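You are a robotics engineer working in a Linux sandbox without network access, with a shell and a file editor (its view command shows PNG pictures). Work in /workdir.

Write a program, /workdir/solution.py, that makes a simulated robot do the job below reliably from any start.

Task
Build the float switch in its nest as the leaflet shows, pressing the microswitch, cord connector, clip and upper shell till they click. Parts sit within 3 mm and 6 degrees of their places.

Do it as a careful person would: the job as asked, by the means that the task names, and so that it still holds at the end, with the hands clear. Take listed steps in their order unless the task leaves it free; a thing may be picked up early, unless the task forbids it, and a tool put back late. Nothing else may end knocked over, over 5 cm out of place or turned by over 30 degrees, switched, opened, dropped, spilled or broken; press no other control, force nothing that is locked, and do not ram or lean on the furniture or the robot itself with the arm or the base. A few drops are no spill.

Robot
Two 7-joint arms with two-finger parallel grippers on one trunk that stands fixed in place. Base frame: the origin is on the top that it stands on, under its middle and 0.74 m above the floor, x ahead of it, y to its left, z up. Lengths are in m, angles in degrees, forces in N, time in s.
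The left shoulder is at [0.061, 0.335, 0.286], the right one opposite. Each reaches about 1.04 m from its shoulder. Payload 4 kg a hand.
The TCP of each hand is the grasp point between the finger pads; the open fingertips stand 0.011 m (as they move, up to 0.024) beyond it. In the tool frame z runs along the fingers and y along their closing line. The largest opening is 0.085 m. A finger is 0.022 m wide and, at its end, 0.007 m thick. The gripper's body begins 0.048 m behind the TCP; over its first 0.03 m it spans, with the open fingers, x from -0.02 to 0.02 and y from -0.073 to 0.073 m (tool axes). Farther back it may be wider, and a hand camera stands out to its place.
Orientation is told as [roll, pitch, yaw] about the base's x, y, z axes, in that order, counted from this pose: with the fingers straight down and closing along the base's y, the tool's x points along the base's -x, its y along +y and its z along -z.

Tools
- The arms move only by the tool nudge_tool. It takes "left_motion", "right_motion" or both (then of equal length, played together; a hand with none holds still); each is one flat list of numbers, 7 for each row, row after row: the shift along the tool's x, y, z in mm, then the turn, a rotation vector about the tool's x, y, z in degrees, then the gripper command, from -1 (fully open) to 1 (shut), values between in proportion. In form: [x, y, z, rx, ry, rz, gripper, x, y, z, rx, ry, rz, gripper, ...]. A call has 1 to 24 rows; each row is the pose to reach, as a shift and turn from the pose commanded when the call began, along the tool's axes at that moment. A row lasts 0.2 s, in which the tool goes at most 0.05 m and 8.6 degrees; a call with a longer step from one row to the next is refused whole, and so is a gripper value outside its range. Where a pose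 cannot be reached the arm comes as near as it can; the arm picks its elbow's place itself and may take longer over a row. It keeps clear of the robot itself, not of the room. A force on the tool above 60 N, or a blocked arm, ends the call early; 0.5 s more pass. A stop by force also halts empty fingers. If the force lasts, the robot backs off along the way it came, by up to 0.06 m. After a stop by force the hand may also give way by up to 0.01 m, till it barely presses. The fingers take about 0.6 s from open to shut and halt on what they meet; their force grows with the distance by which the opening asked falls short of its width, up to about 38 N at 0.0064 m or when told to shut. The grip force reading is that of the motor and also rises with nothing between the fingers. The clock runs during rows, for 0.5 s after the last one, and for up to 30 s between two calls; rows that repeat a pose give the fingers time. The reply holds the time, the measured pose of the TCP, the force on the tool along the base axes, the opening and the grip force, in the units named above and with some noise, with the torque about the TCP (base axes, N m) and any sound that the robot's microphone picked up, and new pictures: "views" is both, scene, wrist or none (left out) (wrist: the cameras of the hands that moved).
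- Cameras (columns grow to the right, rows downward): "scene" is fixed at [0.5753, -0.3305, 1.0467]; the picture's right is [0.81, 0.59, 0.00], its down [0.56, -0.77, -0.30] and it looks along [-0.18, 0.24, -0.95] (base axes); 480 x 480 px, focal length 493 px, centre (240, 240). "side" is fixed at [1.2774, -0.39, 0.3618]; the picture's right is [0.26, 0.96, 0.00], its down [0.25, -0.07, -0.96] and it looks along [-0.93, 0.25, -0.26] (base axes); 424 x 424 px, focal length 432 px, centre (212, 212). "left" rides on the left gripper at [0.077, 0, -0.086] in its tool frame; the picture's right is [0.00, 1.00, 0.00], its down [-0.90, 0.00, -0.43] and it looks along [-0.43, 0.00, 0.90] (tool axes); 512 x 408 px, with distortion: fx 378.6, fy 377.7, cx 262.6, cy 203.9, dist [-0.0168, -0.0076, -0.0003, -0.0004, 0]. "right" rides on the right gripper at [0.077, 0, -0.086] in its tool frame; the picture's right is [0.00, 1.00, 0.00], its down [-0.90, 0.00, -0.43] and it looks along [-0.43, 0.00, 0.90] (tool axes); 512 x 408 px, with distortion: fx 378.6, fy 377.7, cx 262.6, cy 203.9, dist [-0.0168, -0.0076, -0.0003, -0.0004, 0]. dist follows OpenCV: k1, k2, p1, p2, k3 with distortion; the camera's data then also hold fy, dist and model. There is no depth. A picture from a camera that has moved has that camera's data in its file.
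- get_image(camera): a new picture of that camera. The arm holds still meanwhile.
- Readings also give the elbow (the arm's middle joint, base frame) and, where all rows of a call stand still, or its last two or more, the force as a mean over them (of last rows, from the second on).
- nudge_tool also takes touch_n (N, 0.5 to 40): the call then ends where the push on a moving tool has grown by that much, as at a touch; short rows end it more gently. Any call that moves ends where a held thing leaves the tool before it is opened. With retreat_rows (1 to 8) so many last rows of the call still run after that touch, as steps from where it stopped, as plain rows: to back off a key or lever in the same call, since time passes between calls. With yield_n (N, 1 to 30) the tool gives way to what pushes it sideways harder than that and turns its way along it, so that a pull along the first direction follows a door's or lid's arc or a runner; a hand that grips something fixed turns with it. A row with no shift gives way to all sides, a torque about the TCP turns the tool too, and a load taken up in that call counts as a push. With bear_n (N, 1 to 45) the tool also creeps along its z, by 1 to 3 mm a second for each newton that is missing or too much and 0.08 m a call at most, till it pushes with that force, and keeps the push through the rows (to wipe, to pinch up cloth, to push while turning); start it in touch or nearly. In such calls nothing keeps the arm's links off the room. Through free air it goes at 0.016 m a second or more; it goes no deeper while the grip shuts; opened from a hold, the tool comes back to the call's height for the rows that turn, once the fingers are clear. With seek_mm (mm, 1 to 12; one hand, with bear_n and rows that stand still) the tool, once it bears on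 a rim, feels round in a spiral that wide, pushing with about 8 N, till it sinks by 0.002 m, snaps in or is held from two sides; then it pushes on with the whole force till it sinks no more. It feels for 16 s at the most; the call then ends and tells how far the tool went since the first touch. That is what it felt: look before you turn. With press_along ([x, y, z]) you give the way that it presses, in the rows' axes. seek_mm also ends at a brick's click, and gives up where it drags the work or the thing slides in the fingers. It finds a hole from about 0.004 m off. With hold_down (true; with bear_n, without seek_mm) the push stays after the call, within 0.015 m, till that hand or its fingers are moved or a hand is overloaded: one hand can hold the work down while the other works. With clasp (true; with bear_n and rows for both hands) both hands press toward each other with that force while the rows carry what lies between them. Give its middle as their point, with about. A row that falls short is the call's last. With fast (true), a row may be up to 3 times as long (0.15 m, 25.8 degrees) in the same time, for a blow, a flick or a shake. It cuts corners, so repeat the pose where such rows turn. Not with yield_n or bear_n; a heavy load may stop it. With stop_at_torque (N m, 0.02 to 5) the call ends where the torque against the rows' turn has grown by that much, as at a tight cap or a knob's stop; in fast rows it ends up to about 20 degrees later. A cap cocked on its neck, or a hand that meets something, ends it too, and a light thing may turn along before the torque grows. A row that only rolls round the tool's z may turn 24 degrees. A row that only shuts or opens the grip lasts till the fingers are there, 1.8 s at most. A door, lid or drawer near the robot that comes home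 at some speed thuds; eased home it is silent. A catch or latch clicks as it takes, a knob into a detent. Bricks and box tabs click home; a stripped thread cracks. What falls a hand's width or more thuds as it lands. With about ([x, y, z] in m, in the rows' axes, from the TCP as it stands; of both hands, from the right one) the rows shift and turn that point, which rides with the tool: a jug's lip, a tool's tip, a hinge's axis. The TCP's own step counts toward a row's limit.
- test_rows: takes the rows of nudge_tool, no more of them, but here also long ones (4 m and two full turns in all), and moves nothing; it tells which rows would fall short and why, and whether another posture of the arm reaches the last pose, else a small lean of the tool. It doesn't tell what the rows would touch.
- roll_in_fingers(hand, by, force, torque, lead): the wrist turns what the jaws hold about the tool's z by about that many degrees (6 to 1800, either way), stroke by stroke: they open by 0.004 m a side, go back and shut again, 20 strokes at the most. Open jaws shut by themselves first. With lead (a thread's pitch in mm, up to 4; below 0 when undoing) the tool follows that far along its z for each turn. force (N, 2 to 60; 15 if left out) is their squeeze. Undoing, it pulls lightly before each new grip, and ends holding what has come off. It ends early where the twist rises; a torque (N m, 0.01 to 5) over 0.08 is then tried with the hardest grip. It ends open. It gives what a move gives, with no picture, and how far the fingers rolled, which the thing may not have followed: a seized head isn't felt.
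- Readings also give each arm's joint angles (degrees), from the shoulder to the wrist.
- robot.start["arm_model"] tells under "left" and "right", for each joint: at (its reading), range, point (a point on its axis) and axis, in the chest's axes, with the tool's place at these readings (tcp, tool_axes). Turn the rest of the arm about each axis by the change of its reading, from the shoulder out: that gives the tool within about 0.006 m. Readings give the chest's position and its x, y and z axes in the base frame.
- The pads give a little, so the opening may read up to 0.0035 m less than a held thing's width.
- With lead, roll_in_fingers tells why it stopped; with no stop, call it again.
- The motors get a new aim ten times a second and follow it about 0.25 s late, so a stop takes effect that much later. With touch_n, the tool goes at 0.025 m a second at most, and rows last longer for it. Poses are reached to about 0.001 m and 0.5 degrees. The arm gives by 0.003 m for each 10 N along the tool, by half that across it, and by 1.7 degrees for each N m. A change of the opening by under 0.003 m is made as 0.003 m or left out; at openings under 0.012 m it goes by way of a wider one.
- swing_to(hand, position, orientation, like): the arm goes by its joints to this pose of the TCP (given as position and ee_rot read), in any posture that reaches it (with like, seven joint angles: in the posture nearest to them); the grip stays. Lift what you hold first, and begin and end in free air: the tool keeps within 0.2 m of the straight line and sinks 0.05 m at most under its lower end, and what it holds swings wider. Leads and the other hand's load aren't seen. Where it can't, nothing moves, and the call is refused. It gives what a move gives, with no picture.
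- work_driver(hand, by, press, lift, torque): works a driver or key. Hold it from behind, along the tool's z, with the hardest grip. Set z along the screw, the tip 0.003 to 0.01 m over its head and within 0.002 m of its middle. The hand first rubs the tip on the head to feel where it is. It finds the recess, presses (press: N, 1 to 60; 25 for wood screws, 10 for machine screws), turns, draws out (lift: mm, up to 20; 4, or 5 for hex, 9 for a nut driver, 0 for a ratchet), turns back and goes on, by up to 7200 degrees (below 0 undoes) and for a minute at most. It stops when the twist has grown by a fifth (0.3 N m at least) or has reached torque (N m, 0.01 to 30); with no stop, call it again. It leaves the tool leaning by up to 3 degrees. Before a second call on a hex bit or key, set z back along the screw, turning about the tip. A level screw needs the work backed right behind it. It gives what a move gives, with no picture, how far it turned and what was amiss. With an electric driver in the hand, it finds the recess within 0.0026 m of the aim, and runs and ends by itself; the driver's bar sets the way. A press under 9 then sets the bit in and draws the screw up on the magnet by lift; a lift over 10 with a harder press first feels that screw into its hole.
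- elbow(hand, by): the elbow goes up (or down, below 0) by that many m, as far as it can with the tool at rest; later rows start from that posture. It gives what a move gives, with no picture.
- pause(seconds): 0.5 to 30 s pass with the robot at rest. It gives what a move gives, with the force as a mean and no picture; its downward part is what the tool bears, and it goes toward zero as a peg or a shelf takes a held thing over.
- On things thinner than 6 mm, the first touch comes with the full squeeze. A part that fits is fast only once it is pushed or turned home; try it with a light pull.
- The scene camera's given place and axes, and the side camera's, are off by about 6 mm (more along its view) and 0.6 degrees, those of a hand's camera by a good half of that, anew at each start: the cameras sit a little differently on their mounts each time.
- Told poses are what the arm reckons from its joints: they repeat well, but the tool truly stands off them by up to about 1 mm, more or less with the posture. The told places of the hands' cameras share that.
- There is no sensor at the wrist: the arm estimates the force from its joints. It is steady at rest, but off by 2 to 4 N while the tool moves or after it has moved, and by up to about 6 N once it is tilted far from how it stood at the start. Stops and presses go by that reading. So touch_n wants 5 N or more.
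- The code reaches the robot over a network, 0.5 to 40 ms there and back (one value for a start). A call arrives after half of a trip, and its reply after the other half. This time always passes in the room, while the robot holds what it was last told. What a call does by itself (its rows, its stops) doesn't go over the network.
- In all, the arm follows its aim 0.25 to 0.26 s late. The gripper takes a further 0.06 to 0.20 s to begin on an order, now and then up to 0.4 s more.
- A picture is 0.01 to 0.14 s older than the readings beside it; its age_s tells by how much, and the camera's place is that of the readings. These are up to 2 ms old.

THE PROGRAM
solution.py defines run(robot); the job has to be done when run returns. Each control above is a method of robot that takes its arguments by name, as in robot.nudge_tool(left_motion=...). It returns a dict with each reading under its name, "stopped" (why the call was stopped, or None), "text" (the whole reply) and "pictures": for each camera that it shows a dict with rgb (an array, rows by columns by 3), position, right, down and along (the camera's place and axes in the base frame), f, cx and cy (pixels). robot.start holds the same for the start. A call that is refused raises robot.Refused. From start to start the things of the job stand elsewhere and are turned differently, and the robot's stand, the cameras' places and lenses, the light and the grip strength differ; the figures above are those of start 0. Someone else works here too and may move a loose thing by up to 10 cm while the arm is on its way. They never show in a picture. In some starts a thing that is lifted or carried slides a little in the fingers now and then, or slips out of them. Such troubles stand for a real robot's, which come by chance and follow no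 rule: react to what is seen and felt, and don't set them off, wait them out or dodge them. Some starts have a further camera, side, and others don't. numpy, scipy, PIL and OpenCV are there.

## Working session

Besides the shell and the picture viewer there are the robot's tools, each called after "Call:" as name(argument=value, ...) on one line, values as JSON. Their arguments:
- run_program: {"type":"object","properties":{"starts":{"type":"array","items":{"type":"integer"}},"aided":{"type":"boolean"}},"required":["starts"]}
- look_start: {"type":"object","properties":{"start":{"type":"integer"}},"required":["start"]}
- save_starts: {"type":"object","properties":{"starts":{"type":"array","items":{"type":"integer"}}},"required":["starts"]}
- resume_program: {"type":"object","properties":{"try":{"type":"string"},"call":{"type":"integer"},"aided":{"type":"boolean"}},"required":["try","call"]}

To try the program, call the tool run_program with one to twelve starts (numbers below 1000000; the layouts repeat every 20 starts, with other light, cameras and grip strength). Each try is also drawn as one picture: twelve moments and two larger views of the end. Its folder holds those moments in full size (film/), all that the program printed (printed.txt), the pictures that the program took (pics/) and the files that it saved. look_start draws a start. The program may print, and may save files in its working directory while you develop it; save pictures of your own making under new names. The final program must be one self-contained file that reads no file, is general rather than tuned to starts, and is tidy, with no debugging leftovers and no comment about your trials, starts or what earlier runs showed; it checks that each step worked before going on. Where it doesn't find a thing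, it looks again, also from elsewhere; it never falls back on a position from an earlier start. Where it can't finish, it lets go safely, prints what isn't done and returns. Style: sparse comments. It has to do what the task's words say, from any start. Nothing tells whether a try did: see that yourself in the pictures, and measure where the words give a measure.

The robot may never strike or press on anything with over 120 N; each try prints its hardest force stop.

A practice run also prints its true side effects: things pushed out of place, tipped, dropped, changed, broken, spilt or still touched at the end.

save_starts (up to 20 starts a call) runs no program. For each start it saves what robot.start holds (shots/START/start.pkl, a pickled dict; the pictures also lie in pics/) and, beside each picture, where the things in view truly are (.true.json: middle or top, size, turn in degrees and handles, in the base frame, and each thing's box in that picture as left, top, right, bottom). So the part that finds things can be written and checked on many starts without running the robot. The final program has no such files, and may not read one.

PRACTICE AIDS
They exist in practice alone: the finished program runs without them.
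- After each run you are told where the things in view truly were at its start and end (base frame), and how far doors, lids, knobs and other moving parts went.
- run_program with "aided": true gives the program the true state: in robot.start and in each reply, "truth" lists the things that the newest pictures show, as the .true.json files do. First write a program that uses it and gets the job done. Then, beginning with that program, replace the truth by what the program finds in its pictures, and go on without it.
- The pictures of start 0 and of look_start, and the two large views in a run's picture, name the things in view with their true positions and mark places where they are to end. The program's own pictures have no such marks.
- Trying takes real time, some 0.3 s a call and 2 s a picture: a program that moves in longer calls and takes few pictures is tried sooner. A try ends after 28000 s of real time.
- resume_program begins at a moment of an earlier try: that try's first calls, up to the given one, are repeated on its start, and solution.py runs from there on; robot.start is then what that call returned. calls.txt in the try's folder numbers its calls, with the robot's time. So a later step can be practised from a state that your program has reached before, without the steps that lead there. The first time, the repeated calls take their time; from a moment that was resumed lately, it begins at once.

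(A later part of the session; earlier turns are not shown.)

```bash
cd /workdir; cat src/60_build.py
```

```text
# ---------------------------------------------------------------- handling

# The fingers come down a stand's z and close along its y. Lie is how the part is to be set down; None means fitted.
Grip = collections.namedtuple('Grip', 'pose stand width top height limit tilt lie')
Grasp = collections.namedtuple('Grasp', 'cost arm posture rest grip hold opening')
TILTS = sorted(itertools.product(range(-56, 57, 8), range(-18, 19, 6)), key=lambda t: abs(t[0]) + 2.5 * abs(t[1]))
LEANS = range(0, 61, 15)
OFFSETS = ((0, 0), (0, 0), (0, -0.6), (0, 0.6), (0.7, 0), (-0.7, 0), (0, -1.1), (0, 1.1), (1.4, 0), (-1.4, 0))
SEATED = 0.0035
WIDEST = 0.07
BENT = 32  # an elbow angle that leaves some reach to spare
STEPS = 16


class Load:
    """A part in the fingers, with its pose in the tool; another pose has to fit proof times better to be believed."""

    def __init__(self, part, grip, pose):
        self.part, self.width, self.lie, self.pose, self.skew = part, grip.width, grip.lie, pose, np.eye(4)
        self.pads, self.picked = shift(z=tip_reach(grip.width) - 0.004), grip.pose
        self.slide, self.proof, self.landings = np.eye(4), 1.33, 0

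    def measure(self, view, guesses, others=()):
        """The pose as a picture alone has it, and the share of the edges found."""
        sigma = (2, 0.3, 2, 0.3, 0.1 if self.part.round else 5, 0.1)
        pads = view.tool @ self.pads
        T, share = best_of(fit([view], self.part.model, view.tool @ T, sigma, pads, others) for T in guesses)
        return inv(view.tool) @ T, share

    def follow(self, view, others):
        """Measures it again, with the skew of the first such measurement taken out; tells whether it has slid."""
        model, was = self.part.model, self.skew @ self.pose
        _, kept = fit([view], model, view.tool @ was, (0.1,) * 6, others=others, spreads=(1, 1))
        swung = [view.tool @ self.pads @ turn(y=a) @ inv(self.pads) @ was
                 for a in ([0] if self.part.round else range(-32, 33, 4))]
        hits = [inv(view.tool) @ T for _, T in ranked(matches(view, model, swung, 0.008, others, level=False))[:3]]
        sunk = [shift(z=z * MM) @ inv(slide) @ was for slide in (np.eye(4), self.slide) for z in range(-1, 4)]
        now, share = self.measure(view, sunk + [shift(y=(was - T)[1, 3]) @ T for T in hits], others)
        moved = np.percentile(np.abs(np.r_[0, Edges(view, model, view.tool @ was, 0).moved(view.tool @ now)]), 90)
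        note('in hand', pose_text(inv(was) @ now), 'kept', kept, 'free', share, 'px', moved, view.arm.width)  # dbg
        slid = share > max(self.proof * kept, 0.3) and moved > 1.2
        if slid:
            note('SLID', pose_text(inv(was) @ now), 'kept', kept, 'free', share, 'px', moved, truth_text(view.arm.cell, self.part))  # dbg
            self.pose, self.slide, self.proof = inv(self.skew) @ now, now @ inv(was), min(self.proof, 1.15)
        return slid


def stand_in(part, across, up):
    """A frame under a part's middle with y and z along two directions in it, and the part's width and height there."""
    R = frame(np.array([np.cross(across, up), across, up]).T)
    pts = apply(inv(R), part.model.vertices)
    low, high = pts.min(0), pts.max(0)
    return R @ shift(*(low + high)[:2] / 2, low[2]), *(high - low)[1:]


def grips(part, pose):
    """Groups of grips on a part, the best group first."""
    poses = [pose @ turn(z=spin) for spin in (part.turns if part.round else [0])]
    usual, sky = (shift(part.grip_x), part.width, part.model.high[2]), pose[2, :3]
    if on_bench(pose):
        yield [Grip(T, *usual, part.grip_z, part.grip_limit, (0, 0), None) for T in poses]
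    if lean(pose) < 45:
        for tilt in TILTS:
            yield [Grip(T, *usual, 0.004, part.grip_limit, tilt, np.eye(4)) for T in poses]
        ways = [] if part.round else [(axis, UP) for axis in np.eye(3)[:2]]
    else:
        axis = np.cross(sky, UP) if lean(pose) < 150 else np.cross(sky, [0, 1, 0] if part.radius < 0.035 else [1, 0, 0])
        ways = [(unit(axis), sky), (np.cross(unit(axis), sky), sky)]
        stand, width, top = stand_in(part, *ways[0])
        for by in (lean(pose) if lean(pose) < 100 else lean(pose) - 90) - np.array([0, 12, 24]):
            yield [Grip(pose, stand, width, top, 0.001, top / 2, (tilt, 0), inv(stand @ turn(y=by)))
                   for tilt in range(0, 61, 6) if abs(by - tilt) <= 60 and width < WIDEST]
    for tilt in TILTS:
        stands = [stand_in(part, *way) for way in ways]
        yield [Grip(pose, stand, width, top, 0.001, top - 0.003, tilt, inv(stand))
               for stand, width, top in stands if width < WIDEST]


class Builder:
    """Takes up the parts and fits them, one after the other."""

    def __init__(self, robot):
        self.cell, self.shunned = Cell(robot), []

    def holds(self, grip, relief):
        """The tool's poses in a grip's stand that keep the hand off everything else, with an opening and a cost."""
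        reach, stand = tip_reach(grip.width), grip.pose @ grip.stand
        for flip in (0, 180):
            # From over its narrow end, a shell hides the nest from the camera.
            blind = flip and grip.width > 0.05
            tip = turn(x=grip.tilt[1], y=grip.tilt[0]) @ turn(z=flip) @ DOWN
            for spare, along in ((0.016, 0), (0.008, 0), (0.008, -0.004), (0.008, 0.004)):
                hold = shift(along, 0, grip.height) @ tip @ shift(z=-reach)
                hand = np.vstack([finger_points(grip.width), finger_points(grip.width + spare), HAND_POINTS])
                hold = shift(z=max(0, 0.001 - relief.room(apply(stand @ hold, hand)))) @ hold
                pads = apply(hold, [(x, s * grip.width / 2, reach) for s in SIDES for x in (-0.006, 0.006)])
                if pads[:, 2].reshape(2, 2).min(1).max() <= grip.limit:
                    yield hold, grip.width + spare, 0.5 * (spare < 0.016) + 0.5 * (along != 0) + 3 * blind
                    break

    def grasps(self, part, group, relief, margin=MARGIN):
        cell = self.cell
        for grip in group:
            for (hold, opening, cost), arm in itertools.product(self.holds(grip, relief), cell.arms):
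                q, strain, rest = cell.reach(arm, self.column(grip.pose @ grip.stand @ hold), opening, margin)
                if q is None:
                    continue
                cost += strain + np.abs(q - arm.joints).max() / 200
                if grip.lie is None:
                    ends = self.deliveries(arm, part, inv(grip.stand @ hold), q)
                    cost += min((end[0] for end in ends), default=math.inf)
                else:
                    set_down = grip.lie @ grip.stand @ hold
                    tips, hand = (apply(set_down, pts)[:, 2].min() for pts in (finger_points(grip.width), HAND_POINTS))
                    cost += math.inf if hand < tips + 0.004 else abs(lean(set_down @ DOWN) - lean(hold @ DOWN)) / 30
                if cost < math.inf:
                    yield Grasp(cost, arm, q, rest, grip, hold, opening)

    def deliveries(self, arm, part, held, start):
        """Ways to bring a held part over its place: cost, posture, the other arm's rest, its pose in the tool."""
        for held in (held, held @ turn(z=180))[:len(part.turns)]:
            q, cost, rest = self.cell.reach(arm, self.column(self.cell.home(part) @ inv(held)), part.width + 0.01)
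            if q is not None:
                yield cost + np.abs(q - start).max() / 200, q, rest, held

    def column(self, T):
        """A pose of the tool with the one above it from which it is approached."""
        return [shift(z=max(self.cell.headroom() + 0.035 - T[2, 3], 0.03)) @ T, T]

    def choose_grasp(self, part):
        """The best grasp; after each miss, the next best. Tight ones come last."""
        relief = self.cell.relief(part)
        grasps = (grasp for margin in (MARGIN, 0) for group in grips(part, part.pose)
                  for grasp in sorted(self.grasps(part, group, relief, margin), key=lambda grasp: grasp.cost))
        options = list(itertools.islice(grasps, part.misses + 1))
        if not options:
            body = apply(part.pose, part.model.vertices)
            part.lose(part.spot)
            self.cell.forget(part, part.radius + 0.03)
            if body[:, 2].min() < 0.003 and not part.round:
                self.drag(part, body, relief)
            raise Trouble(f'no hand could grip the {part.name} where it lay')
        return options[-1]

    def pulls(self, part, body, relief):
        """Shifts over free bench that take a part away from the robot's feet, toward the nest if they can."""
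        feet = np.array([(0, 0), *(arm.chain.foot for arm in self.cell.arms)])
        outward = part.spot - self.cell.nest[:3, 3]
        for pull in sorted(level(circle(0, 0, 0.05, 12), 0), key=lambda pull: pull @ outward):
            before, after = (np.linalg.norm(feet - p[:2], axis=1).min() for p in (part.spot, part.spot + pull))
            swept = np.vstack([body + share * pull for share in (0.3, 0.65, 1)])
            if after > min(before + 0.03, 0.15) and not relief.under(swept).any():
                yield pull

    def drags(self, part, body, relief):
        """Ways for shut fingers that lean along a pull to come down on a part: arm, posture, rest, poses, pull."""
        cell, top = self.cell, body[:, 2].max()
        hand = np.vstack([finger_points(0), HAND_POINTS])
        pulls = self.pulls(part, body, relief)
        for tilt, pull, yaw, arm in itertools.product(LEANS, pulls, (0, 180, 90, 270), cell.arms):
            tool = turn(y=tilt, z=math.degrees(math.atan2(pull[1], pull[0]))) @ turn(z=yaw) @ DOWN
            tips = apply(tool, level(oblong(-0.01, 0.01, -0.006, 0.006), tip_reach(0)))
            tool = shift(*part.spot - tips[tips[:, 2] < tips[:, 2].min() + MM].mean(0)) @ tool
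            poses = [shift(*share * pull + z * UP) @ tool
                     for share, z in ((1, cell.headroom()), (0, top + 0.008), (0, 0.002), (1, 0.002))]
            if all(relief.room(apply(T, hand)) > 0 for T in poses):
                q, _, rest = cell.reach(arm, poses, 0)
                if q is not None:
                    yield arm, q, rest, poses[1:3], pull

    def drag(self, part, body, relief):
        """Draws a part into the open under the fingertips, if there is a way."""
        for arm, q, rest, (over, under), pull in itertools.islice(self.drags(part, body, relief), 1):
            note('drag', arm.side, pose_text(over @ DOWN), pull / MM)  # dbg
            arm.open(0)
            self.cell.bring(arm, q, rest)
            arm.approach(over)
            arm.feel(shift(z=-0.002) @ under)
            note('drag touch', pose_text(arm.pose @ DOWN), arm.read('contact_force'))  # dbg
            arm.play([shift(*share * pull - MM * UP) @ arm.aim for share in (0, 1)], 0.003, touch_n=14)
            note('drag end', pose_text(arm.pose @ DOWN), arm.read('contact_force'))  # dbg
            part.spot = part.spot + pull
            arm.rise((over - arm.aim)[2, 3], pace=0.002)

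    def pick(self, part):
        """Lifts a part from where it was found; gives the arm."""
        cell = self.cell
        _, arm, posture, rest, grip, hold, opening = self.choose_grasp(part)
        note('grasp', grip.tilt, grip.lie is None, arm.side, 'width', grip.width, 'lie', None if grip.lie is None else lean(grip.lie))  # dbg
        part.pose, misses = grip.pose, part.misses
        part.misses += 1
        cell.bring(arm, posture, rest)
        arm.open(opening)
        cell.track(arm.look(), part, 0.006)
        above = grip.top + 0.006 - apply(hold, finger_points(opening))[:, 2].min()
        arm.approach(part.pose @ grip.stand @ shift(z=above) @ hold)
        cell.track(arm.look(), part, 0.003)
        free = arm.play([part.pose @ grip.stand @ hold], 0.002, touch_n=7)
        if free:
            arm.open(0)
        if not free or abs(arm.width - grip.width) > (0.0035 if grip.lie is None else 0.0075):
            arm.open(opening)
            part.lose(part.spot)
            raise Trouble(f'the fingers did not close on the {part.name}')
        view = arm.look()
        middle = grip.stand @ shift(z=grip.top / 2)
        centred = inv(view.tool) @ part.pose @ middle
        centred[1, 3] = 0
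        sigma = (1, 0.5, 0.2, 0.5 + abs(grip.tilt[1]) / 2, 0.5, 0.1 if part.round else 3)
        T, _ = fit([view], part.model, view.tool @ centred @ inv(middle), sigma, view.tool @ centred, cell.covers())
        load = arm.load = Load(part, grip._replace(width=arm.width), inv(view.tool) @ T)
        load.skew = load.measure(view, [load.pose], cell.covers())[0] @ inv(load.pose)
        note('gripped', pose_text(T), _, 'width', arm.width, 'in hand', pose_text(grip.stand @ hold @ load.pose))  # dbg
        part.pose, part.spot, part.loose = None, None, part.press is not None
        arm.rise_clear()
        part.astray, part.misses = False, misses * (grip.lie is None)
        self.watch(arm)
        return arm

    def watch(self, arm):
        """Looks whether a part that is to be fitted has slid in the fingers."""
        if arm.load.lie is None:
            arm.load.follow(arm.look(), self.cell.covers())

    def free_places(self, part, relief):
        """Spots of clear bench round the nest."""
        cell = self.cell
        for chart in cell.charts:
            odd, seen = chart.band(chart.odd, 0, part.radius + 0.02)
            for spot in chart.pts[::12, ::12][((odd[..., 0] < 0.01) & (seen > 0.98))[::12, ::12]] * [1, 1, 0]:
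                around = level(np.vstack([circle(*spot[:2], r) for r in np.linspace(0.01, part.radius + 0.025, 5)]), 0)
                if (np.linalg.norm(spot - cell.nest[:3, 3]) < 0.3 and not relief.under(around).any()
                        and all(np.linalg.norm(spot - used) > berth for used, berth in self.shunned)):
                    yield spot

    def resting_place(self, arm):
        """A pose on the bench from which the held part can be taken well, and the way there."""
        cell, load, part = self.cell, arm.load, arm.load.part
        relief = cell.relief(part)
        lies = [part.model.resting(T) for T in (np.eye(4) if load.lie is None else load.lie, load.picked)]
        spots = sorted(self.free_places(part, relief),
                       key=lambda p: np.linalg.norm(p - arm.pose[:3, 3]) + np.linalg.norm(p - cell.nest[:3, 3]) / 2)
        for lie, limit, spot, yaw in itertools.product(lies, (1.5, 4, math.inf), spots[:120], (0, 180, 90, 270)):
            pose = shift(*spot) @ turn(z=heading(cell.nest) + yaw) @ lie
            q, cost, rest = cell.reach(arm, self.column(pose @ inv(load.pose)), load.width + 0.01)
            if cost < limit and relief.room(apply(pose @ inv(load.pose), HAND_POINTS)) > 0:
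                grasps = self.grasps(part, next(grips(part, pose)), relief)
                if limit > 4 or any(grasp.cost + cost < limit + 1 and grasp.posture[3] > BENT for grasp in grasps):
                    return pose, q, rest
        raise Trouble(f'no room for the {part.name}')

    def set_down(self, arm):
        """Puts the held part on the bench."""
        cell, load, part = self.cell, arm.load, arm.load.part
        pose, q, rest = self.resting_place(arm)
        note('set down at', pose_text(pose))  # dbg
        spot = apply(pose, part.model.middle) * [1, 1, 0]
        self.shunned.append((spot, 0.06))
        cell.bring(arm, q, rest)
        self.watch(arm)
        load.landings += 1
        tips = max(0, -apply(pose @ inv(load.pose), finger_points(load.width))[:, 2].min())
        arm.approach(shift(z=tips + 0.012) @ pose @ inv(load.pose))
        self.watch(arm)
        arm.feel(*(shift(z=z) @ pose @ inv(load.pose) for z in (tips + 0.006, -0.002)))
        early = (arm.pose @ load.pose - pose)[2, 3] > tips + 0.005
        if early and load.landings < 2:
            raise Trouble(f'something lies under the {part.name}')
        self.shunned[-1] = spot, 0.015
        arm.open(load.width + 0.012)
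        part.spot, part.top, part.astray = spot, pose[:3, 2], early or load.lie is not None

    def proud(self, part, pose):
        """How far the highest corner of a part's foot stands above its place."""
        (x0, y0, _), (x1, y1, _) = part.model.low, part.model.high
        return apply(pose, level(oblong(x0, x1, y0, y1) * 0.9, 0))[:, 2].max() - self.cell.home(part)[2, 3]

    def insert(self, arm):
        """Lowers the held part into its place and lets go of it there."""
        cell, load, part = self.cell, arm.load, arm.load.part
        options = list(self.deliveries(arm, part, load.pose, arm.joints))
        if not options:
            raise Trouble(f'the {part.name} is held the wrong way for the nest')
        _, q, rest, load.pose = min(options, key=lambda option: option[0])
        cell.bring(arm, q, rest)
        above = cell.top() + 0.003 - cell.home(part)[2, 3]
        for dx, dy in OFFSETS:
            for look in range(4):
                view = arm.look()
                slid = load.follow(view, cell.covers())
                cell.update(view)
                goal = cell.home(part) @ shift(dx * MM, dy * MM)
                note('hover error', pose_text(inv(goal) @ view.tool @ load.pose))  # dbg
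                arm.approach(goal @ shift(part.way[0, 0], 0, above) @ inv(load.pose))
                if look and not slid:
                    break
            clicks = cell.clicks
            arm.feel(*(goal @ shift(x, 0, z) @ inv(load.pose) for x, z in part.way))
            self.watch(arm)
            proud = self.proud(part, arm.pose @ load.pose)
            note('down', pose_text(inv(goal) @ arm.pose @ load.pose), arm.read('contact_force'), 'proud', proud / MM)  # dbg
            part.loose &= cell.clicks == clicks
            if proud < SEATED + max(part.release, 0) or cell.clicks > clicks:
                break
            load.proof = 1.1
            arm.rise(above - proud + 0.005)
        else:
            part.misses += 1
            raise Trouble(f'the {part.name} does not go in')
        arm.open(load.width + 0.007)
        part.pose = cell.home(part)
        cell.built.append(part)
        arm.rise(0.035)
        self.inspect(arm.look(), part)

    def inspect(self, view, part):
        """Checks that a part sits in its place, if need be from a second side."""
        cell = self.cell
        if not cell.sits(view, part) and not cell.sits(cell.look_into(part, after=view), part):
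            cell.built.remove(part)
            part.lose(part.pose[:3, 3])
            raise Trouble(f'the {part.name} does not sit in its place')

    def finish(self, arm, part):
        if part.loose:
            arm.open(0)
            (self.roll if part.round else self.press)(arm, part)

    def roll(self, arm, part):
        """Rolls the ball toward its place under the fingertips, which go twice as far and keep off the striker."""
        home = self.cell.home(part)
        at = (inv(home) @ part.pose)[0, 3]
        by = np.clip(-at, -0.004, 0.004)
        tool = arm.fingertips_at(apply(home, (min(at - by / 2, 0.0045), 0, part.model.high[2])))
        arm.approach(shift(z=0.004) @ tool)
        arm.feel(shift(z=-0.002) @ tool)
        note('roll', at / MM, pose_text(inv(tool) @ arm.pose), arm.read('contact_force'))  # dbg
        arm.play([shift(*2 * by * home[:3, 0]) @ arm.aim], 0.0005)
        arm.rise(0.005, pace=0.0005)
        arm.rise(0.03)
        arm.open(0.06)

    def press(self, arm, part):
        """Pushes a part down with the fingertips, harder and harder, till it clicks."""
        cell, clicks = self.cell, self.cell.clicks
        tool = arm.fingertips_at(apply(part.pose, part.press))
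        # The arm gives outward under load. The slant cancels that and keeps the loose parts from being jerked about.
        way = -UP - 0.35 * unit(np.r_[tool[:2, 3] - arm.chain.foot, 0]) - 0.1 * cell.nest[:3, 0]
        arm.approach(shift(*-0.007 * way) @ tool)
        idle = arm.read('contact_force')[2]
        with contextlib.suppress(Trouble):
            arm.feel(shift(*0.004 * way) @ tool)
            note('press touch', pose_text(inv(tool) @ arm.pose), arm.read('contact_force'))  # dbg
            for depth in np.arange(0.01, 0.05, 0.003):
                if cell.clicks > clicks or arm.read('contact_force')[2] - idle > 50:
                    break
                arm.play([shift(*depth * way) @ tool], 0.003)
                note('push', depth, arm.read('contact_force'), pose_text(inv(tool) @ arm.pose))  # dbg
        part.loose = cell.clicks == clicks
        arm.play([shift(*-0.004 * way) @ tool], 0.005)
        arm.rise(0.03)
        arm.open(0.06)
        if part.loose:
            self.take_out(arm, part)

    def take_out(self, arm, part):
        """Puts a part that does not click back on the bench; one that could be upside down is taken to be so."""
        self.inspect(arm.look(), part)
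        self.cell.built.remove(part)
        part.spot, part.astray = part.pose[:3, 3] * [1, 1, 0], True
        if part.flip is not None:
            part.pose = part.pose @ part.flip
        note('TROUBLE no click', part.name)  # dbg
        self.set_down(self.pick(part))

    def clear_away(self, arm):
        """Sets down a part that has been in the nest, and checks the loose part that it may have moved there."""
        self.set_down(arm)
        for part in self.cell.built[-1:]:
            if part.press is None:
                self.inspect(self.cell.look_into(part), part)

    def step(self, part):
        """Takes a part one step toward being fitted, from whatever state things are in."""
        cell = self.cell
        holder = next((arm for arm in cell.arms if arm.load), None)
        if holder:
            self.clear_away(holder)
        elif part in cell.built:
            view = cell.look_into(part)
            self.inspect(view, part)
            self.finish(view.arm, part)
        else:
            cell.find(part)
            if cell.in_place(part, part.pose):
                part.pose, part.astray = cell.home(part), False
                cell.built.append(part)
                return
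            in_nest = np.linalg.norm(part.spot - cell.nest[:3, 3]) < 0.06
            arm = self.pick(part)
            if arm.load.lie is None:
                self.insert(arm)
                self.finish(arm, part)
            elif in_nest:
                self.clear_away(arm)
            else:
                self.set_down(arm)

    def undone(self):
        return [part for part in self.cell.parts if part.loose or part not in self.cell.built]

    def attempt(self, action, *arguments):
        try:
            action(*arguments)
            return True
        except (Trouble, ValueError, self.cell.robot.Refused) as trouble:
            note('TROUBLE', repr(trouble), self.cell.last['time'], len(self.cell.robot.log))  # dbg
            print(f'Trouble: {trouble}')
            return False

    def let_go(self, arm):
        """Lowers what the hand holds till it touches, and opens."""
        arm.feel(shift(z=0.01 - arm.pose[2, 3]) @ arm.aim)
        arm.open(arm.load.width + 0.012)

    def withdraw(self):
        for arm in self.cell.arms:
            if arm.load and not self.attempt(self.set_down, arm) and arm.load:
                self.attempt(self.let_go, arm)
        for arm in sorted(self.cell.arms, key=lambda arm: arm.pose[2, 3]):
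            self.attempt(arm.park)

    def build(self):
        if self.attempt(self.cell.survey) or self.attempt(self.cell.survey):
            while self.undone() and (part := self.undone()[0]).steps < STEPS:
                note('=====', part.name, self.cell.last['time'], len(self.cell.robot.log))  # dbg
                part.steps += 1
                self.attempt(self.step, part)

    def run(self):
        try:
            self.build()
        finally:
            self.withdraw()
        if self.undone():
            print('Not done:', ', '.join(part.name for part in self.undone()))
        else:
            print('The float switch is built.')
            note('ALL DONE')  # dbg


def run(robot):
    Builder(robot).run()
```

```bash
cd /workdir; cat src/10_head.py src/50_cell.py
```

```text
"""Builds the float switch in its nest, in the leaflet's order.

Parts are found by colour, measured by fitting edge models to the hand cameras'
pictures, measured again in the fingers, set in and, where they snap, pressed
till the microphone reports the click.
"""
import collections
import contextlib
import copy
import functools
import itertools
import math

import cv2
import numpy as np
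from numpy.linalg import inv
from scipy import ndimage
from scipy.spatial import ConvexHull
from scipy.spatial.transform import Rotation

MM = 0.001
UP = np.array([0.0, 0.0, 1.0])


class Trouble(Exception):
    """A step went wrong in a way that another attempt may mend."""


# ---------------------------------------------------------------- geometry

def frame(R=np.eye(3), p=(0, 0, 0)):
    T = np.eye(4)
    T[:3, :3], T[:3, 3] = R, p
    return T


def shift(x=0.0, y=0.0, z=0.0):
    return frame(p=(x, y, z))


def turn(x=0.0, y=0.0, z=0.0):
    return frame(Rotation.from_euler('xyz', [x, y, z], degrees=True).as_matrix())


def apply(T, pts):
    return np.asarray(pts) @ T[:3, :3].T + T[:3, 3]


def twist(v):
    return frame(Rotation.from_rotvec(v[3:]).as_matrix(), v[:3])


def rotvec(T):
    return Rotation.from_matrix(T[:3, :3]).as_rotvec(degrees=True)


def heading(T):
    return math.degrees(math.atan2(T[1, 0], T[0, 0]))


def lean(T):
    return math.degrees(math.acos(np.clip(T[2, 2], -1, 1)))


def angle(A, B):
    return np.linalg.norm(rotvec(inv(A) @ B))


def upright(T, z=0.0):
    return shift(T[0, 3], T[1, 3], z) @ turn(z=heading(T))


def wrap(a):
    return (a + 180) % 360 - 180


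def unit(v):
    return v / np.maximum(np.linalg.norm(v, axis=-1, keepdims=True), 1e-12)


DOWN = frame(np.diag([-1.0, 1.0, -1.0]))

# ---------------------------------------------------------------- the bench and what is on it

NEST = Model(nest_solids())
BOLTS = Model([loft([level(circle(x, y, 5, 6), z) for z in (7, 12)]) for x in (-71, 81) for y in (-41, 41)])
SEAT = shift(z=0.008)
PLAY = 0.0015
SHEET = Model([box(-215, 215, -3, 300, -1, 0)])
SHEET_SLOPE = 63.2
AHEAD = shift(0.35, -0.15)
LOOKOUTS = ((0, 0), (0.22, 0.08), (-0.22, 0.08), (0.2, -0.2), (-0.2, -0.2), (0, 0.1), (0, -0.15))


def on_bench(pose):
    return lean(pose) < 1.5 and pose[2, 3] < 0.003


class Relief:
    """How high some triangles stand over each millimetre of the bench, with a margin round them."""
    CORNER, SIZE = np.array([-0.5, -1.0]), 1700

    def __init__(self, faces):
        heights, tops = np.zeros((self.SIZE, self.SIZE), np.float32), faces[..., 2].max(1)
        for k in np.argsort(tops):
            cv2.fillConvexPoly(heights, self.cells(faces[k]), float(tops[k]))
        self.heights = cv2.dilate(heights, cv2.getStructuringElement(cv2.MORPH_ELLIPSE, (5, 5)))

    def cells(self, pts):
        return np.clip(np.round((pts[:, :2] - self.CORNER) / MM), 0, self.SIZE - 1).astype(np.int32)

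    def under(self, pts):
        column, row = self.cells(pts).T
        return self.heights[row, column]

    def room(self, pts):
        """The least height of some points over it."""
        return (pts[:, 2] - self.under(pts)).min()


class Cell:
    """The robot, and where the nest, the leaflet and the parts were last seen."""

    def __init__(self, robot):
        self.robot, self.last, self.clicks = robot, robot.start, 0
        self.arms = [Arm(self, 'right'), Arm(self, 'left')]
        self.parts, self.built = leaflet_parts(), []
        self.nest = self.surveyed = self.leaflet = self.scene_fix = self.charts = None

    def call(self, name, **arguments):
        self.last = getattr(self.robot, name)(**arguments)
        trace(self, name, arguments)  # dbg
        self.clicks += sum(line.count('snap') + line.count('click')
                           for line in self.last['text'].splitlines() if line.startswith('heard'))
        return self.last

    def room_gap(self, spheres):
        """Least distance of spheres from the leaflet and the wall behind it."""
        z, radius = spheres[:, 2], spheres[:, 3]
        if self.leaflet is None:
            return (z - radius - 0.24).min()
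        across, depth, _ = apply(inv(self.leaflet), spheres[:, :3]).T
        slope = math.radians(SHEET_SLOPE)
        sheet = np.max([z * math.cos(slope) - depth * math.sin(slope), z - 0.27, np.abs(across) - 0.22], axis=0)
        back = self.nest[:2, 1] * np.sign(self.nest[:2, 1] @ self.leaflet[:2, 1])
        wall = max(self.leaflet[:2, 3] @ back + 0.2, *(arm.chain.foot @ back + 0.11 for arm in self.arms))
        return (np.minimum(sheet, wall - spheres[:, :2] @ back) - radius).min()

    def relief(self, leave):
        """The nest and all parts but one."""
        faces = [NEST.faces(self.nest), BOLTS.faces(self.nest)]
        for part in self.parts:
            if part is not leave and part.pose is not None:
                faces.append(part.model.faces(part.pose))
            elif part is not leave and part.spot is not None:
                drum = loft([level(circle(0, 0, 0.7 * part.radius / MM), z) for z in (0, part.model.high[2] / MM)])
                faces.append(Model([drum]).faces(shift(*part.spot)))
        return Relief(np.vstack(faces))

    def top(self):
        """The height of what is built."""
        return max([NEST.high[2]] + [part.pose[2, 3] + part.model.high[2] for part in self.built])

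    def headroom(self):
        """The height at which the fingers and their load pass over everything."""
        return max(self.top(), 0.029) + 0.025 + 0.025 * any(part.astray for part in self.parts)

    def body(self, viewer=None):
        """Spheres over the robot, but for the arm that holds the camera."""
        spheres = [MAST]
        for arm in self.arms:
            spheres += arm.chain.spheres(arm.joints, arm.width)[:1 if arm is viewer else 3]
        return np.vstack(spheres)

    def covers(self, leave=None):
        """The faces of the nest and of what is built in it."""
        return [NEST.faces(self.nest)] + [part.model.faces(part.pose) for part in self.built if part is not leave]

    def chart(self, view):
        fixed = [] if self.leaflet is None else [SHEET.faces(self.leaflet @ turn(x=SHEET_SLOPE)), *self.covers()]
        return Chart(view, self.body(view.arm) if view.body is None else view.body, fixed)

    def reach(self, arm, poses, opening, margin=MARGIN):
        """A posture for the first of some poses, its cost, and where the other arm is to rest."""
        other = arm.other
        rests = ([other.joints] if other.pose[2, 3] > 0.5 else []) + other.rests()
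        for k, rest in enumerate(rests):
            if other.clearance(rest, others=arm.rests()[0]) > 0.01:
                q, cost = arm.posture(poses, opening, margin, rest)
                if q is not None:
                    return q, cost + 0.3 * k, rest
                if cost is None:
                    break
        return None, math.inf, None

    def bring(self, arm, q, rest):
        if np.abs(arm.other.joints - rest)[:6].max() > 2:
            if arm.other.clearance(rest) < 0.01:
                arm.park()
            arm.other.go(rest)
        arm.go(q)
        if not arm.calibrated:
            arm.calibrate()

    def look_at(self, spot, height=0.07, after=None, arms=None):
        """A picture of a place by the hand that gets there most easily; after a view, from another side."""
        options = []
        for arm in [after.arm] if after else arms or self.arms:
            out = unit(np.r_[spot[:2] - arm.chain.foot, 0])
            for extra, back, tilt in ((0, 0, 0), (0, 0.04, 8), (0.03, 0.07, 20), (0.06, -0.06, -15), (0.08, 0.12, 32)):
                tip = shift(*spot * [1, 1, 0] - back * out + (height + extra) * UP)
                lean_out = twist(np.r_[0, 0, 0, math.radians(tilt) * np.cross(out, UP)])
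                found = []
                for yaw in heading(arm.pose @ DOWN) + (np.arange(90, 271, 45) if after else np.arange(0, 360, 45)):
                    T = tip @ lean_out @ turn(z=yaw) @ DOWN @ shift(0.4 * (height - 0.07), 0, -0.02)
                    q, cost, rest = self.reach(arm, [T], 0.07)
                    if q is not None:
                        travel = np.abs(q - arm.joints).max() / 90 + 0.5 * (arm.other.pose[2, 3] < 0.5)
                        found.append((cost + travel + abs(tilt) / 4, arm, q, rest))
                options += found
                if found:
                    break
        if not options:
            raise Trouble('no hand camera can get there')
        _, arm, q, rest = min(options, key=lambda option: option[0])
        self.bring(arm, q, rest)
        if arm.width < 0.02:
            arm.open(0.06)
        return arm.look()

    def overviews(self):
        """Pictures of the bench: the scene camera's, then a hand camera's from high over one place after another."""
        for arm in self.arms:
            arm.park()
        view = View(self.robot.get_image(camera='scene')['pictures']['scene'])
        view.told, view.body = self.scene_fix @ view.told, self.body()
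        yield view
        for x, y in LOOKOUTS:
            try:
                view = self.look_at(apply(AHEAD if self.nest is None else self.nest, (x, y, 0)), 0.3)
            except Trouble:
                continue
            view.body = self.body(view.arm)
            yield view

    def survey(self):
        """Finds the nest, the leaflet and the parts."""
        for arm in self.arms:
            if arm.pose[2, 3] < 0.35:
                arm.rise(0.36 - arm.pose[2, 3], pace=0.03)
        self.nest = self.leaflet = None
        self.scene_fix, views, charts = np.eye(4), [], []
        for view in self.overviews():
            views.append(view)
            charts.append(self.chart(view))
            if self.nest is None:
                rough, score = charts[-1].nest()
                note('nest', pose_text(rough), score)  # dbg
                if score < 0.62:
                    continue
                self.nest, by_scene = rough, view.arm is None
            leaflet, score, source = best_of((*chart.leaflet(self.nest), chart) for chart in charts)
            note('leaflet', pose_text(leaflet), score)  # dbg
            if score > 0.7 - 0.05 * len(views):
                self.leaflet = leaflet
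                if first := self.measure_nest(self.arms):
                    break
                self.nest = self.leaflet = None
        else:
            raise Trouble('the nest and the leaflet are not to be seen')
        if by_scene:
            self.scene_fix = shift(*(self.nest - rough)[:2, 3])
            views[0].told = self.scene_fix @ views[0].told
        if source is charts[0]:
            self.leaflet = self.scene_fix @ self.leaflet
        self.charts = [self.chart(view) for view in views]
        for part in self.parts:
            spots = sorted((spot for chart in self.charts for spot in chart.spots(part)), key=lambda spot: spot[0])
            part.spot = next((spot for misfit, spot in spots if misfit < 2), None)
            note('spot', part.name, part.spot, [round(m, 1) for m, _ in spots[:3]])  # dbg
        with contextlib.suppress(Trouble):
            self.measure_nest([first.other])

    def measure_nest(self, arms):
        """Takes a close look at the nest; gives the arm that saw it, or None.

        The nest stands on the bench, so its height in the picture is that arm's own error.
        """
        view, found = self.look_at(self.nest[:3, 3], 0.1, arms=arms), []
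        for way in (0, 180):
            _, T = ranked(matches(view, NEST, [self.nest @ turn(z=way + a) for a in range(-6, 7, 2)], 0.03))[0]
            found.append(refine(view, NEST, T, 0.015, (4, 4, 2, 0.1, 0.1, 2), yaws=range(-4, 5, 2)))
        T, share = best_of(found)
        note('nest', pose_text(T), share, [round(s, 2) for _, s in found], view.arm.side)  # dbg
        if share < 0.45:
            return None
        self.nest = self.surveyed = upright(T)
        view.arm.correct(-T[2, 3])
        return view.arm

    def home(self, part):
        """Where a part belongs, going by the built part that it sits in; the upper shell hides that from view."""
        shell, cage, home = self.parts[0], self.parts[3], self.nest @ SEAT @ part.place
        base = cage if part.name in ('striker', 'steel ball', 'clip') else shell
        return home if 'shell' in part.name else upright(base.pose @ inv(base.place) @ part.place, home[2, 3])

    def in_place(self, part, pose):
        """Whether a pose is a part's place, or just above it."""
        off = min((inv(self.home(part)) @ pose @ turn(z=a) for a in part.turns), key=lambda T: abs(heading(T)))
        square = part.round or np.linalg.norm(rotvec(off)) < 4.5
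        return square and np.linalg.norm(off[:2, 3]) < part.slack and -0.002 < off[2, 3] < 0.0035

    def sits(self, view, part):
        """Whether a picture shows a part in its place; the ball may lie anywhere along the cage, but is then loose."""
        self.update(view)
        home, others = self.home(part), self.covers(part)
        if part.round:
            sigma = (1, 0.5, 0.3, 0.01, 0.01, 0.01)
            part.pose, share = best_of(fit([view], part.model, home @ shift(x * MM), sigma, others=others)
                                       for x in range(-7, 9))
            note('built', part.name, pose_text(inv(home) @ part.pose), share, truth_text(self, part))  # dbg
            part.loose = not (share > 0.42 and self.in_place(part, part.pose))
            return share > 0.42
        T, share = fit([view], part.model, home, (1.5, 1.5, 1.5, 2, 2, 2), others=others)
        note('built', part.name, pose_text(inv(home) @ T), share, truth_text(self, part))  # dbg
        return share > 0.42 and self.in_place(part, T) and not backward(view, part, T, share, others)

    def look_into(self, part, after=None):
        return self.look_at(self.home(part)[:3, 3], self.top() + 0.04, after)

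    def update(self, view):
        """Measures the nest again, and the shell and the cage, which have some play."""
        load = view.arm.load
        hand = [load.part.model.faces(view.tool @ load.pose)] if load else []
        sigma, others = (1.5, 1.5, 0.7, 0.05, 0.05, 0.5), self.covers()[1:] + hand
        near = fit([view], NEST, self.nest, sigma, others=others)
        afresh = refine(view, NEST, self.surveyed, 0.006, sigma, others, yaws=(-1, 0, 1))
        nest, share = afresh if afresh[1] > near[1] + 0.03 else near
        text = 'nest moved %s %.2f' % (pose_text(inv(self.nest) @ nest), share)  # dbg
        moved = upright(nest, nest[2, 3]) @ inv(self.nest) if share > 0.45 else np.eye(4)
        self.nest = moved @ self.nest
        for part in self.built:
            part.pose = moved @ part.pose
        for k, part in enumerate(self.built):
            if part.name in ('lower shell', 'ball cage'):
                T, share = fit([view], part.model, part.pose, (0.7, 0.7, 0.1, 0.05, 0.05, 0.7),
                               others=self.covers(part) + hand, spreads=(2, 1.5, 1, 0.8))
                text += ' / %s %s %.2f' % (part.name, pose_text(inv(self.home(part)) @ T), share)  # dbg
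                if share > 0.42 and np.linalg.norm((T - self.home(part))[:2, 3]) < PLAY:
                    moved = upright(T, part.pose[2, 3]) @ inv(part.pose)
                    for later in self.built[k:]:
                        later.pose = moved @ later.pose
        note(text)  # dbg

    def track(self, view, part, reach):
        """Measures a part again that should be where it was."""
        T, share = refine(view, part.model, part.pose, reach, FLAT if on_bench(part.pose) else (2, 2, 0.7, 1, 1, 3))
        note('track', pose_text(T), share)  # dbg
        if share < 0.7 * part.least or backward(view, part, T, share):
            part.astray |= part.misses > 1
            raise Trouble(f'the {part.name} is not as it was seen')
        part.pose = frame(part.pose[:3, :3], T[:3, 3]) if part.round else T

    def recognise(self, view, chart, part, spot):
        """The pose of a part that stands on the bench within 2 cm of a spot, or None."""
        yaws = [0] if part.round else range(0, 360 // len(part.turns), 8)
        found = []
        for _, T in ranked(matches(view, part.model, [shift(*spot[:2]) @ turn(z=yaw) for yaw in yaws], 0.02)):
            if len(found) < 4 and all(abs(wrap(heading(T) - heading(tried))) > 20 for tried, _ in found):
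                found.append(refine(view, part.model, T, 0.006, FLAT, yaws=(0, -4, 4)))
        T, share = best_of(found + [refine(view, part.model, best_of(found)[0] @ part.half_turn, 0.003, FLAT)])
        misfit = chart.mismatch(part, apply(T, part.model.middle))
        note('recognise', part.name, share, pose_text(T), 'colour', misfit)  # dbg
        if share < part.least or misfit > (25 if share > 0.65 else 9):
            return None
        return shift(*T[:3, 3]) if part.round else T

    def places(self, part):
        """Where to look for a part: where it was, then wherever a fresh overview shows something like it."""
        if part.spot is not None:
            yield part.spot
        for limit in (2.5, 6):
            for view in self.overviews():
                spots = self.chart(view).spots(part)
                yield from [spot for misfit, spot in spots[:3] if misfit < limit + 4 * (len(spots) == 1)]
            part.astray = True
            yield self.nest[:3, 3]

    def close_looks(self, part):
        """Each of those places with a picture and its chart; what has the part's colour there, from a second side."""
        for spot in self.places(part):
            with contextlib.suppress(Trouble):
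                view = self.look_at(spot, 0.1 if part.astray else 0.07)
                chart = self.chart(view)
                yield spot, view, chart
                for misfit, spot in chart.spots(part)[:1]:
                    if misfit < 3 and not part.astray:
                        note('NOTE second side', misfit)  # dbg
                        view = self.look_at(spot, after=view)
                        yield spot, view, self.chart(view)

    def find(self, part):
        """Measures where a part lies, and the parts that stand close by."""
        part.pose = None
        for spot, view, chart in self.close_looks(part):
            if part.astray:
                poses = [self.recognise_astray(view, part)]
            else:
                poses = (self.recognise(view, chart, part, s) for s in [s for _, s in chart.spots(part)[:2]] + [spot])
            part.pose = next((T for T in poses if T is not None), None)
            if part.pose is not None:
                part.spot = apply(part.pose, part.model.middle) * [1, 1, 0]
                self.forget(part, part.core)
                for other in self.others(part):
                    self.notice(view, chart, other, part)
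                return
        part.steps += 3
        raise Trouble(f'the {part.name} is nowhere to be seen')

    def others(self, part):
        """The other parts that are still to be fitted."""
        return [other for other in self.parts if other is not part and other not in self.built]

    def forget(self, part, within):
        """Drops the places of other parts that were seen near a part; they may have been mistaken or moved."""
        for other in self.others(part):
            if other.spot is not None and np.linalg.norm(other.spot - part.spot) < within + other.core:
                note('NOTE forget', other.name)  # dbg
                other.pose = other.spot = None

    def notice(self, view, chart, other, part):
        for misfit, spot in chart.spots(other)[:1]:
            if misfit < 3 and part.radius < np.linalg.norm(spot - part.spot) < part.radius + other.radius + 0.04:
                T = self.recognise(view, chart, other, spot)
                if T is not None and np.linalg.norm(T[:3, 3] - part.spot) > part.radius:
                    other.pose, other.spot = T, T[:3, 3]

    def guesses(self, view, chart, part, relief):
        """Ways in which a part may lie on the bench or the nest, going by one picture; the likeliest first."""
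        over_nest = apply(self.nest, [(x * MM, y * MM, 0) for x in range(-75, 90, 40) for y in (-40, 0, 40)])
        over_nest[:, 2] = 0.7 * relief.under(over_nest)
        spots = [spot for _, spot in chart.spots(part)[:3]] + list(over_nest[view.inside(view.project(over_nest), 20)])
        hits = [hit for spot in spots
                for hit in matches(view, part.model, [shift(*spot) @ T for T in part.lies()], 0.025)]
        note('guesses', part.name, [round(s, 2) for s, _ in ranked(hits)[:8]])  # dbg
        return part.distinct(ranked((score * self.vacancy(part, T), T) for score, T in hits if score > 1.5), 16, 25)

    def vacancy(self, part, T):
        """The trust in a pose of a part, which is less where another part was seen."""
        middle = apply(T, part.model.middle)
        taken = any(np.linalg.norm((middle - other.spot)[:2]) < other.radius + 0.004
                    for other in self.parts if other is not part and other.spot is not None)
        return 0.7 if taken else 1.0

    def misfit(self, view, bench, part, T):
        """How far a picture's colour is from a part's where that would show; all blacks count alike."""
        colour = np.maximum(surface_colour(view, part.model, T, self.covers()) - bench, [-0.85, -np.inf, -np.inf])
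        return part.mismatch(colour, in_nest=np.linalg.norm((T - self.nest)[:2, 3]) < 0.07)

    def judge(self, views, bench, part, T, trust):
        """A pose with its score and with the share of its edges that two views show, each times the trust in it."""
        score, share = agreement(views, part.model, T, self.covers())
        possible = (self.misfit(views[0], bench, part, T) < (15 if part.vivid else 25)
                    and apply(T, part.model.vertices)[:, 2].min() > -0.004)
        note('   judge', 'score', score, 'share', share, 'colour', self.misfit(views[0], bench, part, T), trust, (apply(T, part.model.middle) / MM).round(1), 'yaw', heading(T), 'lean', lean(T)) if VERBOSE else 0  # dbg
        trust *= self.vacancy(part, T) * possible
        return T, score * trust, share * trust

    def askew(self, view, part):
        """The pose in which a picture shows a part lying on its place, as a list of one or none."""
        middle = shift(*part.model.middle)
        poses = [self.home(part) @ middle @ shift(z=0.003) @ turn(*by) @ inv(middle)
                 for by in itertools.product([0] if part.round else range(-20, 21, 10), repeat=3)]
        hits = ranked(matches(view, part.model, poses, 0.006, self.covers()))[:4]
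        T, share = best_of(settle([view], part, T, self.covers()) for _, T in hits)
        note('askew', pose_text(inv(self.home(part)) @ T), share)  # dbg
        return [T] if share > 0.5 else []

    def recognise_astray(self, view, part):
        """The pose of a part that may lie anyhow, from a picture and a second one from another side; or None."""
        chart, model, relief = self.chart(view), part.model, self.relief(part)
        landed = []
        if self.misfit(view, chart.bench, part, self.home(part)) < 15:
            if self.sits(view, part) and self.sits(self.look_into(part, after=view), part):
                return self.home(part)
            landed = self.askew(view, part)
        known = [(NEST, self.nest)] + [(other.model, other.pose) for other in self.built]
        sifted = [sift(view, part, chart.bench, known)]
        guesses = landed + self.guesses(sifted[0], chart, part, relief)
        if not guesses:
            return None
        views, found = [view, self.look_at(apply(guesses[0], model.middle), 0.1, after=view)], [(None, 0, 0)]
        for T in guesses:
            ray = apply(T, model.middle) - view.pose[:3, 3]
            T = shift(*-ray * apply(T, model.vertices)[:, 2].min() / ray[2]) @ T
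            if not relief.under(apply(T, [model.middle]))[0]:
                T, _ = refine(view, model, T, 0.003, FLAT, self.covers(), yaws=(0, -4, 4))
                T, _ = fit(views, model, T, FLAT, shift(*T[:3, 3]), self.covers())
                found.append(self.judge(views, chart.bench, part, T, 1.0))
        sifted.append(sift(views[1], part, chart.bench, known))
        tried = []
        for middle in (apply(T, model.middle) for T in guesses):
            if best_of(found)[2] < 0.5 and len(tried) < 2 and all(np.linalg.norm(middle - p) > 0.02 for p in tried):
                tried.append(middle)
                for T in landed * (len(tried) == 1) + tumble(sifted, part, middle):
                    T, _ = settle(views, part, T, self.covers())
                    propped = relief.under(apply(T, model.vertices)).any()
                    found.append(self.judge(views, chart.bench, part, T, 0.9 if propped else 0.7))
        T, _, share = best_of(found)
        note('astray', part.name, 'score', _, 'share', share, *([] if T is None else [(apply(T, model.middle) / MM).round(1), 'yaw', heading(T), 'lean', lean(T)]), truth_world(part))  # dbg
        if share < 0.9 * part.least:
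            return None
        if part.flip is None:
            return shift(*T[:3, 3]) if part.round else T
        note('print', [print_shows(v, S) for S in (T, T @ part.flip) for v in views])  # dbg
        return max((T, T @ part.flip),
                   key=lambda S: 0.02 * S[:3, 2] @ part.top + part.printed * sum(print_shows(v, S) for v in views))
```

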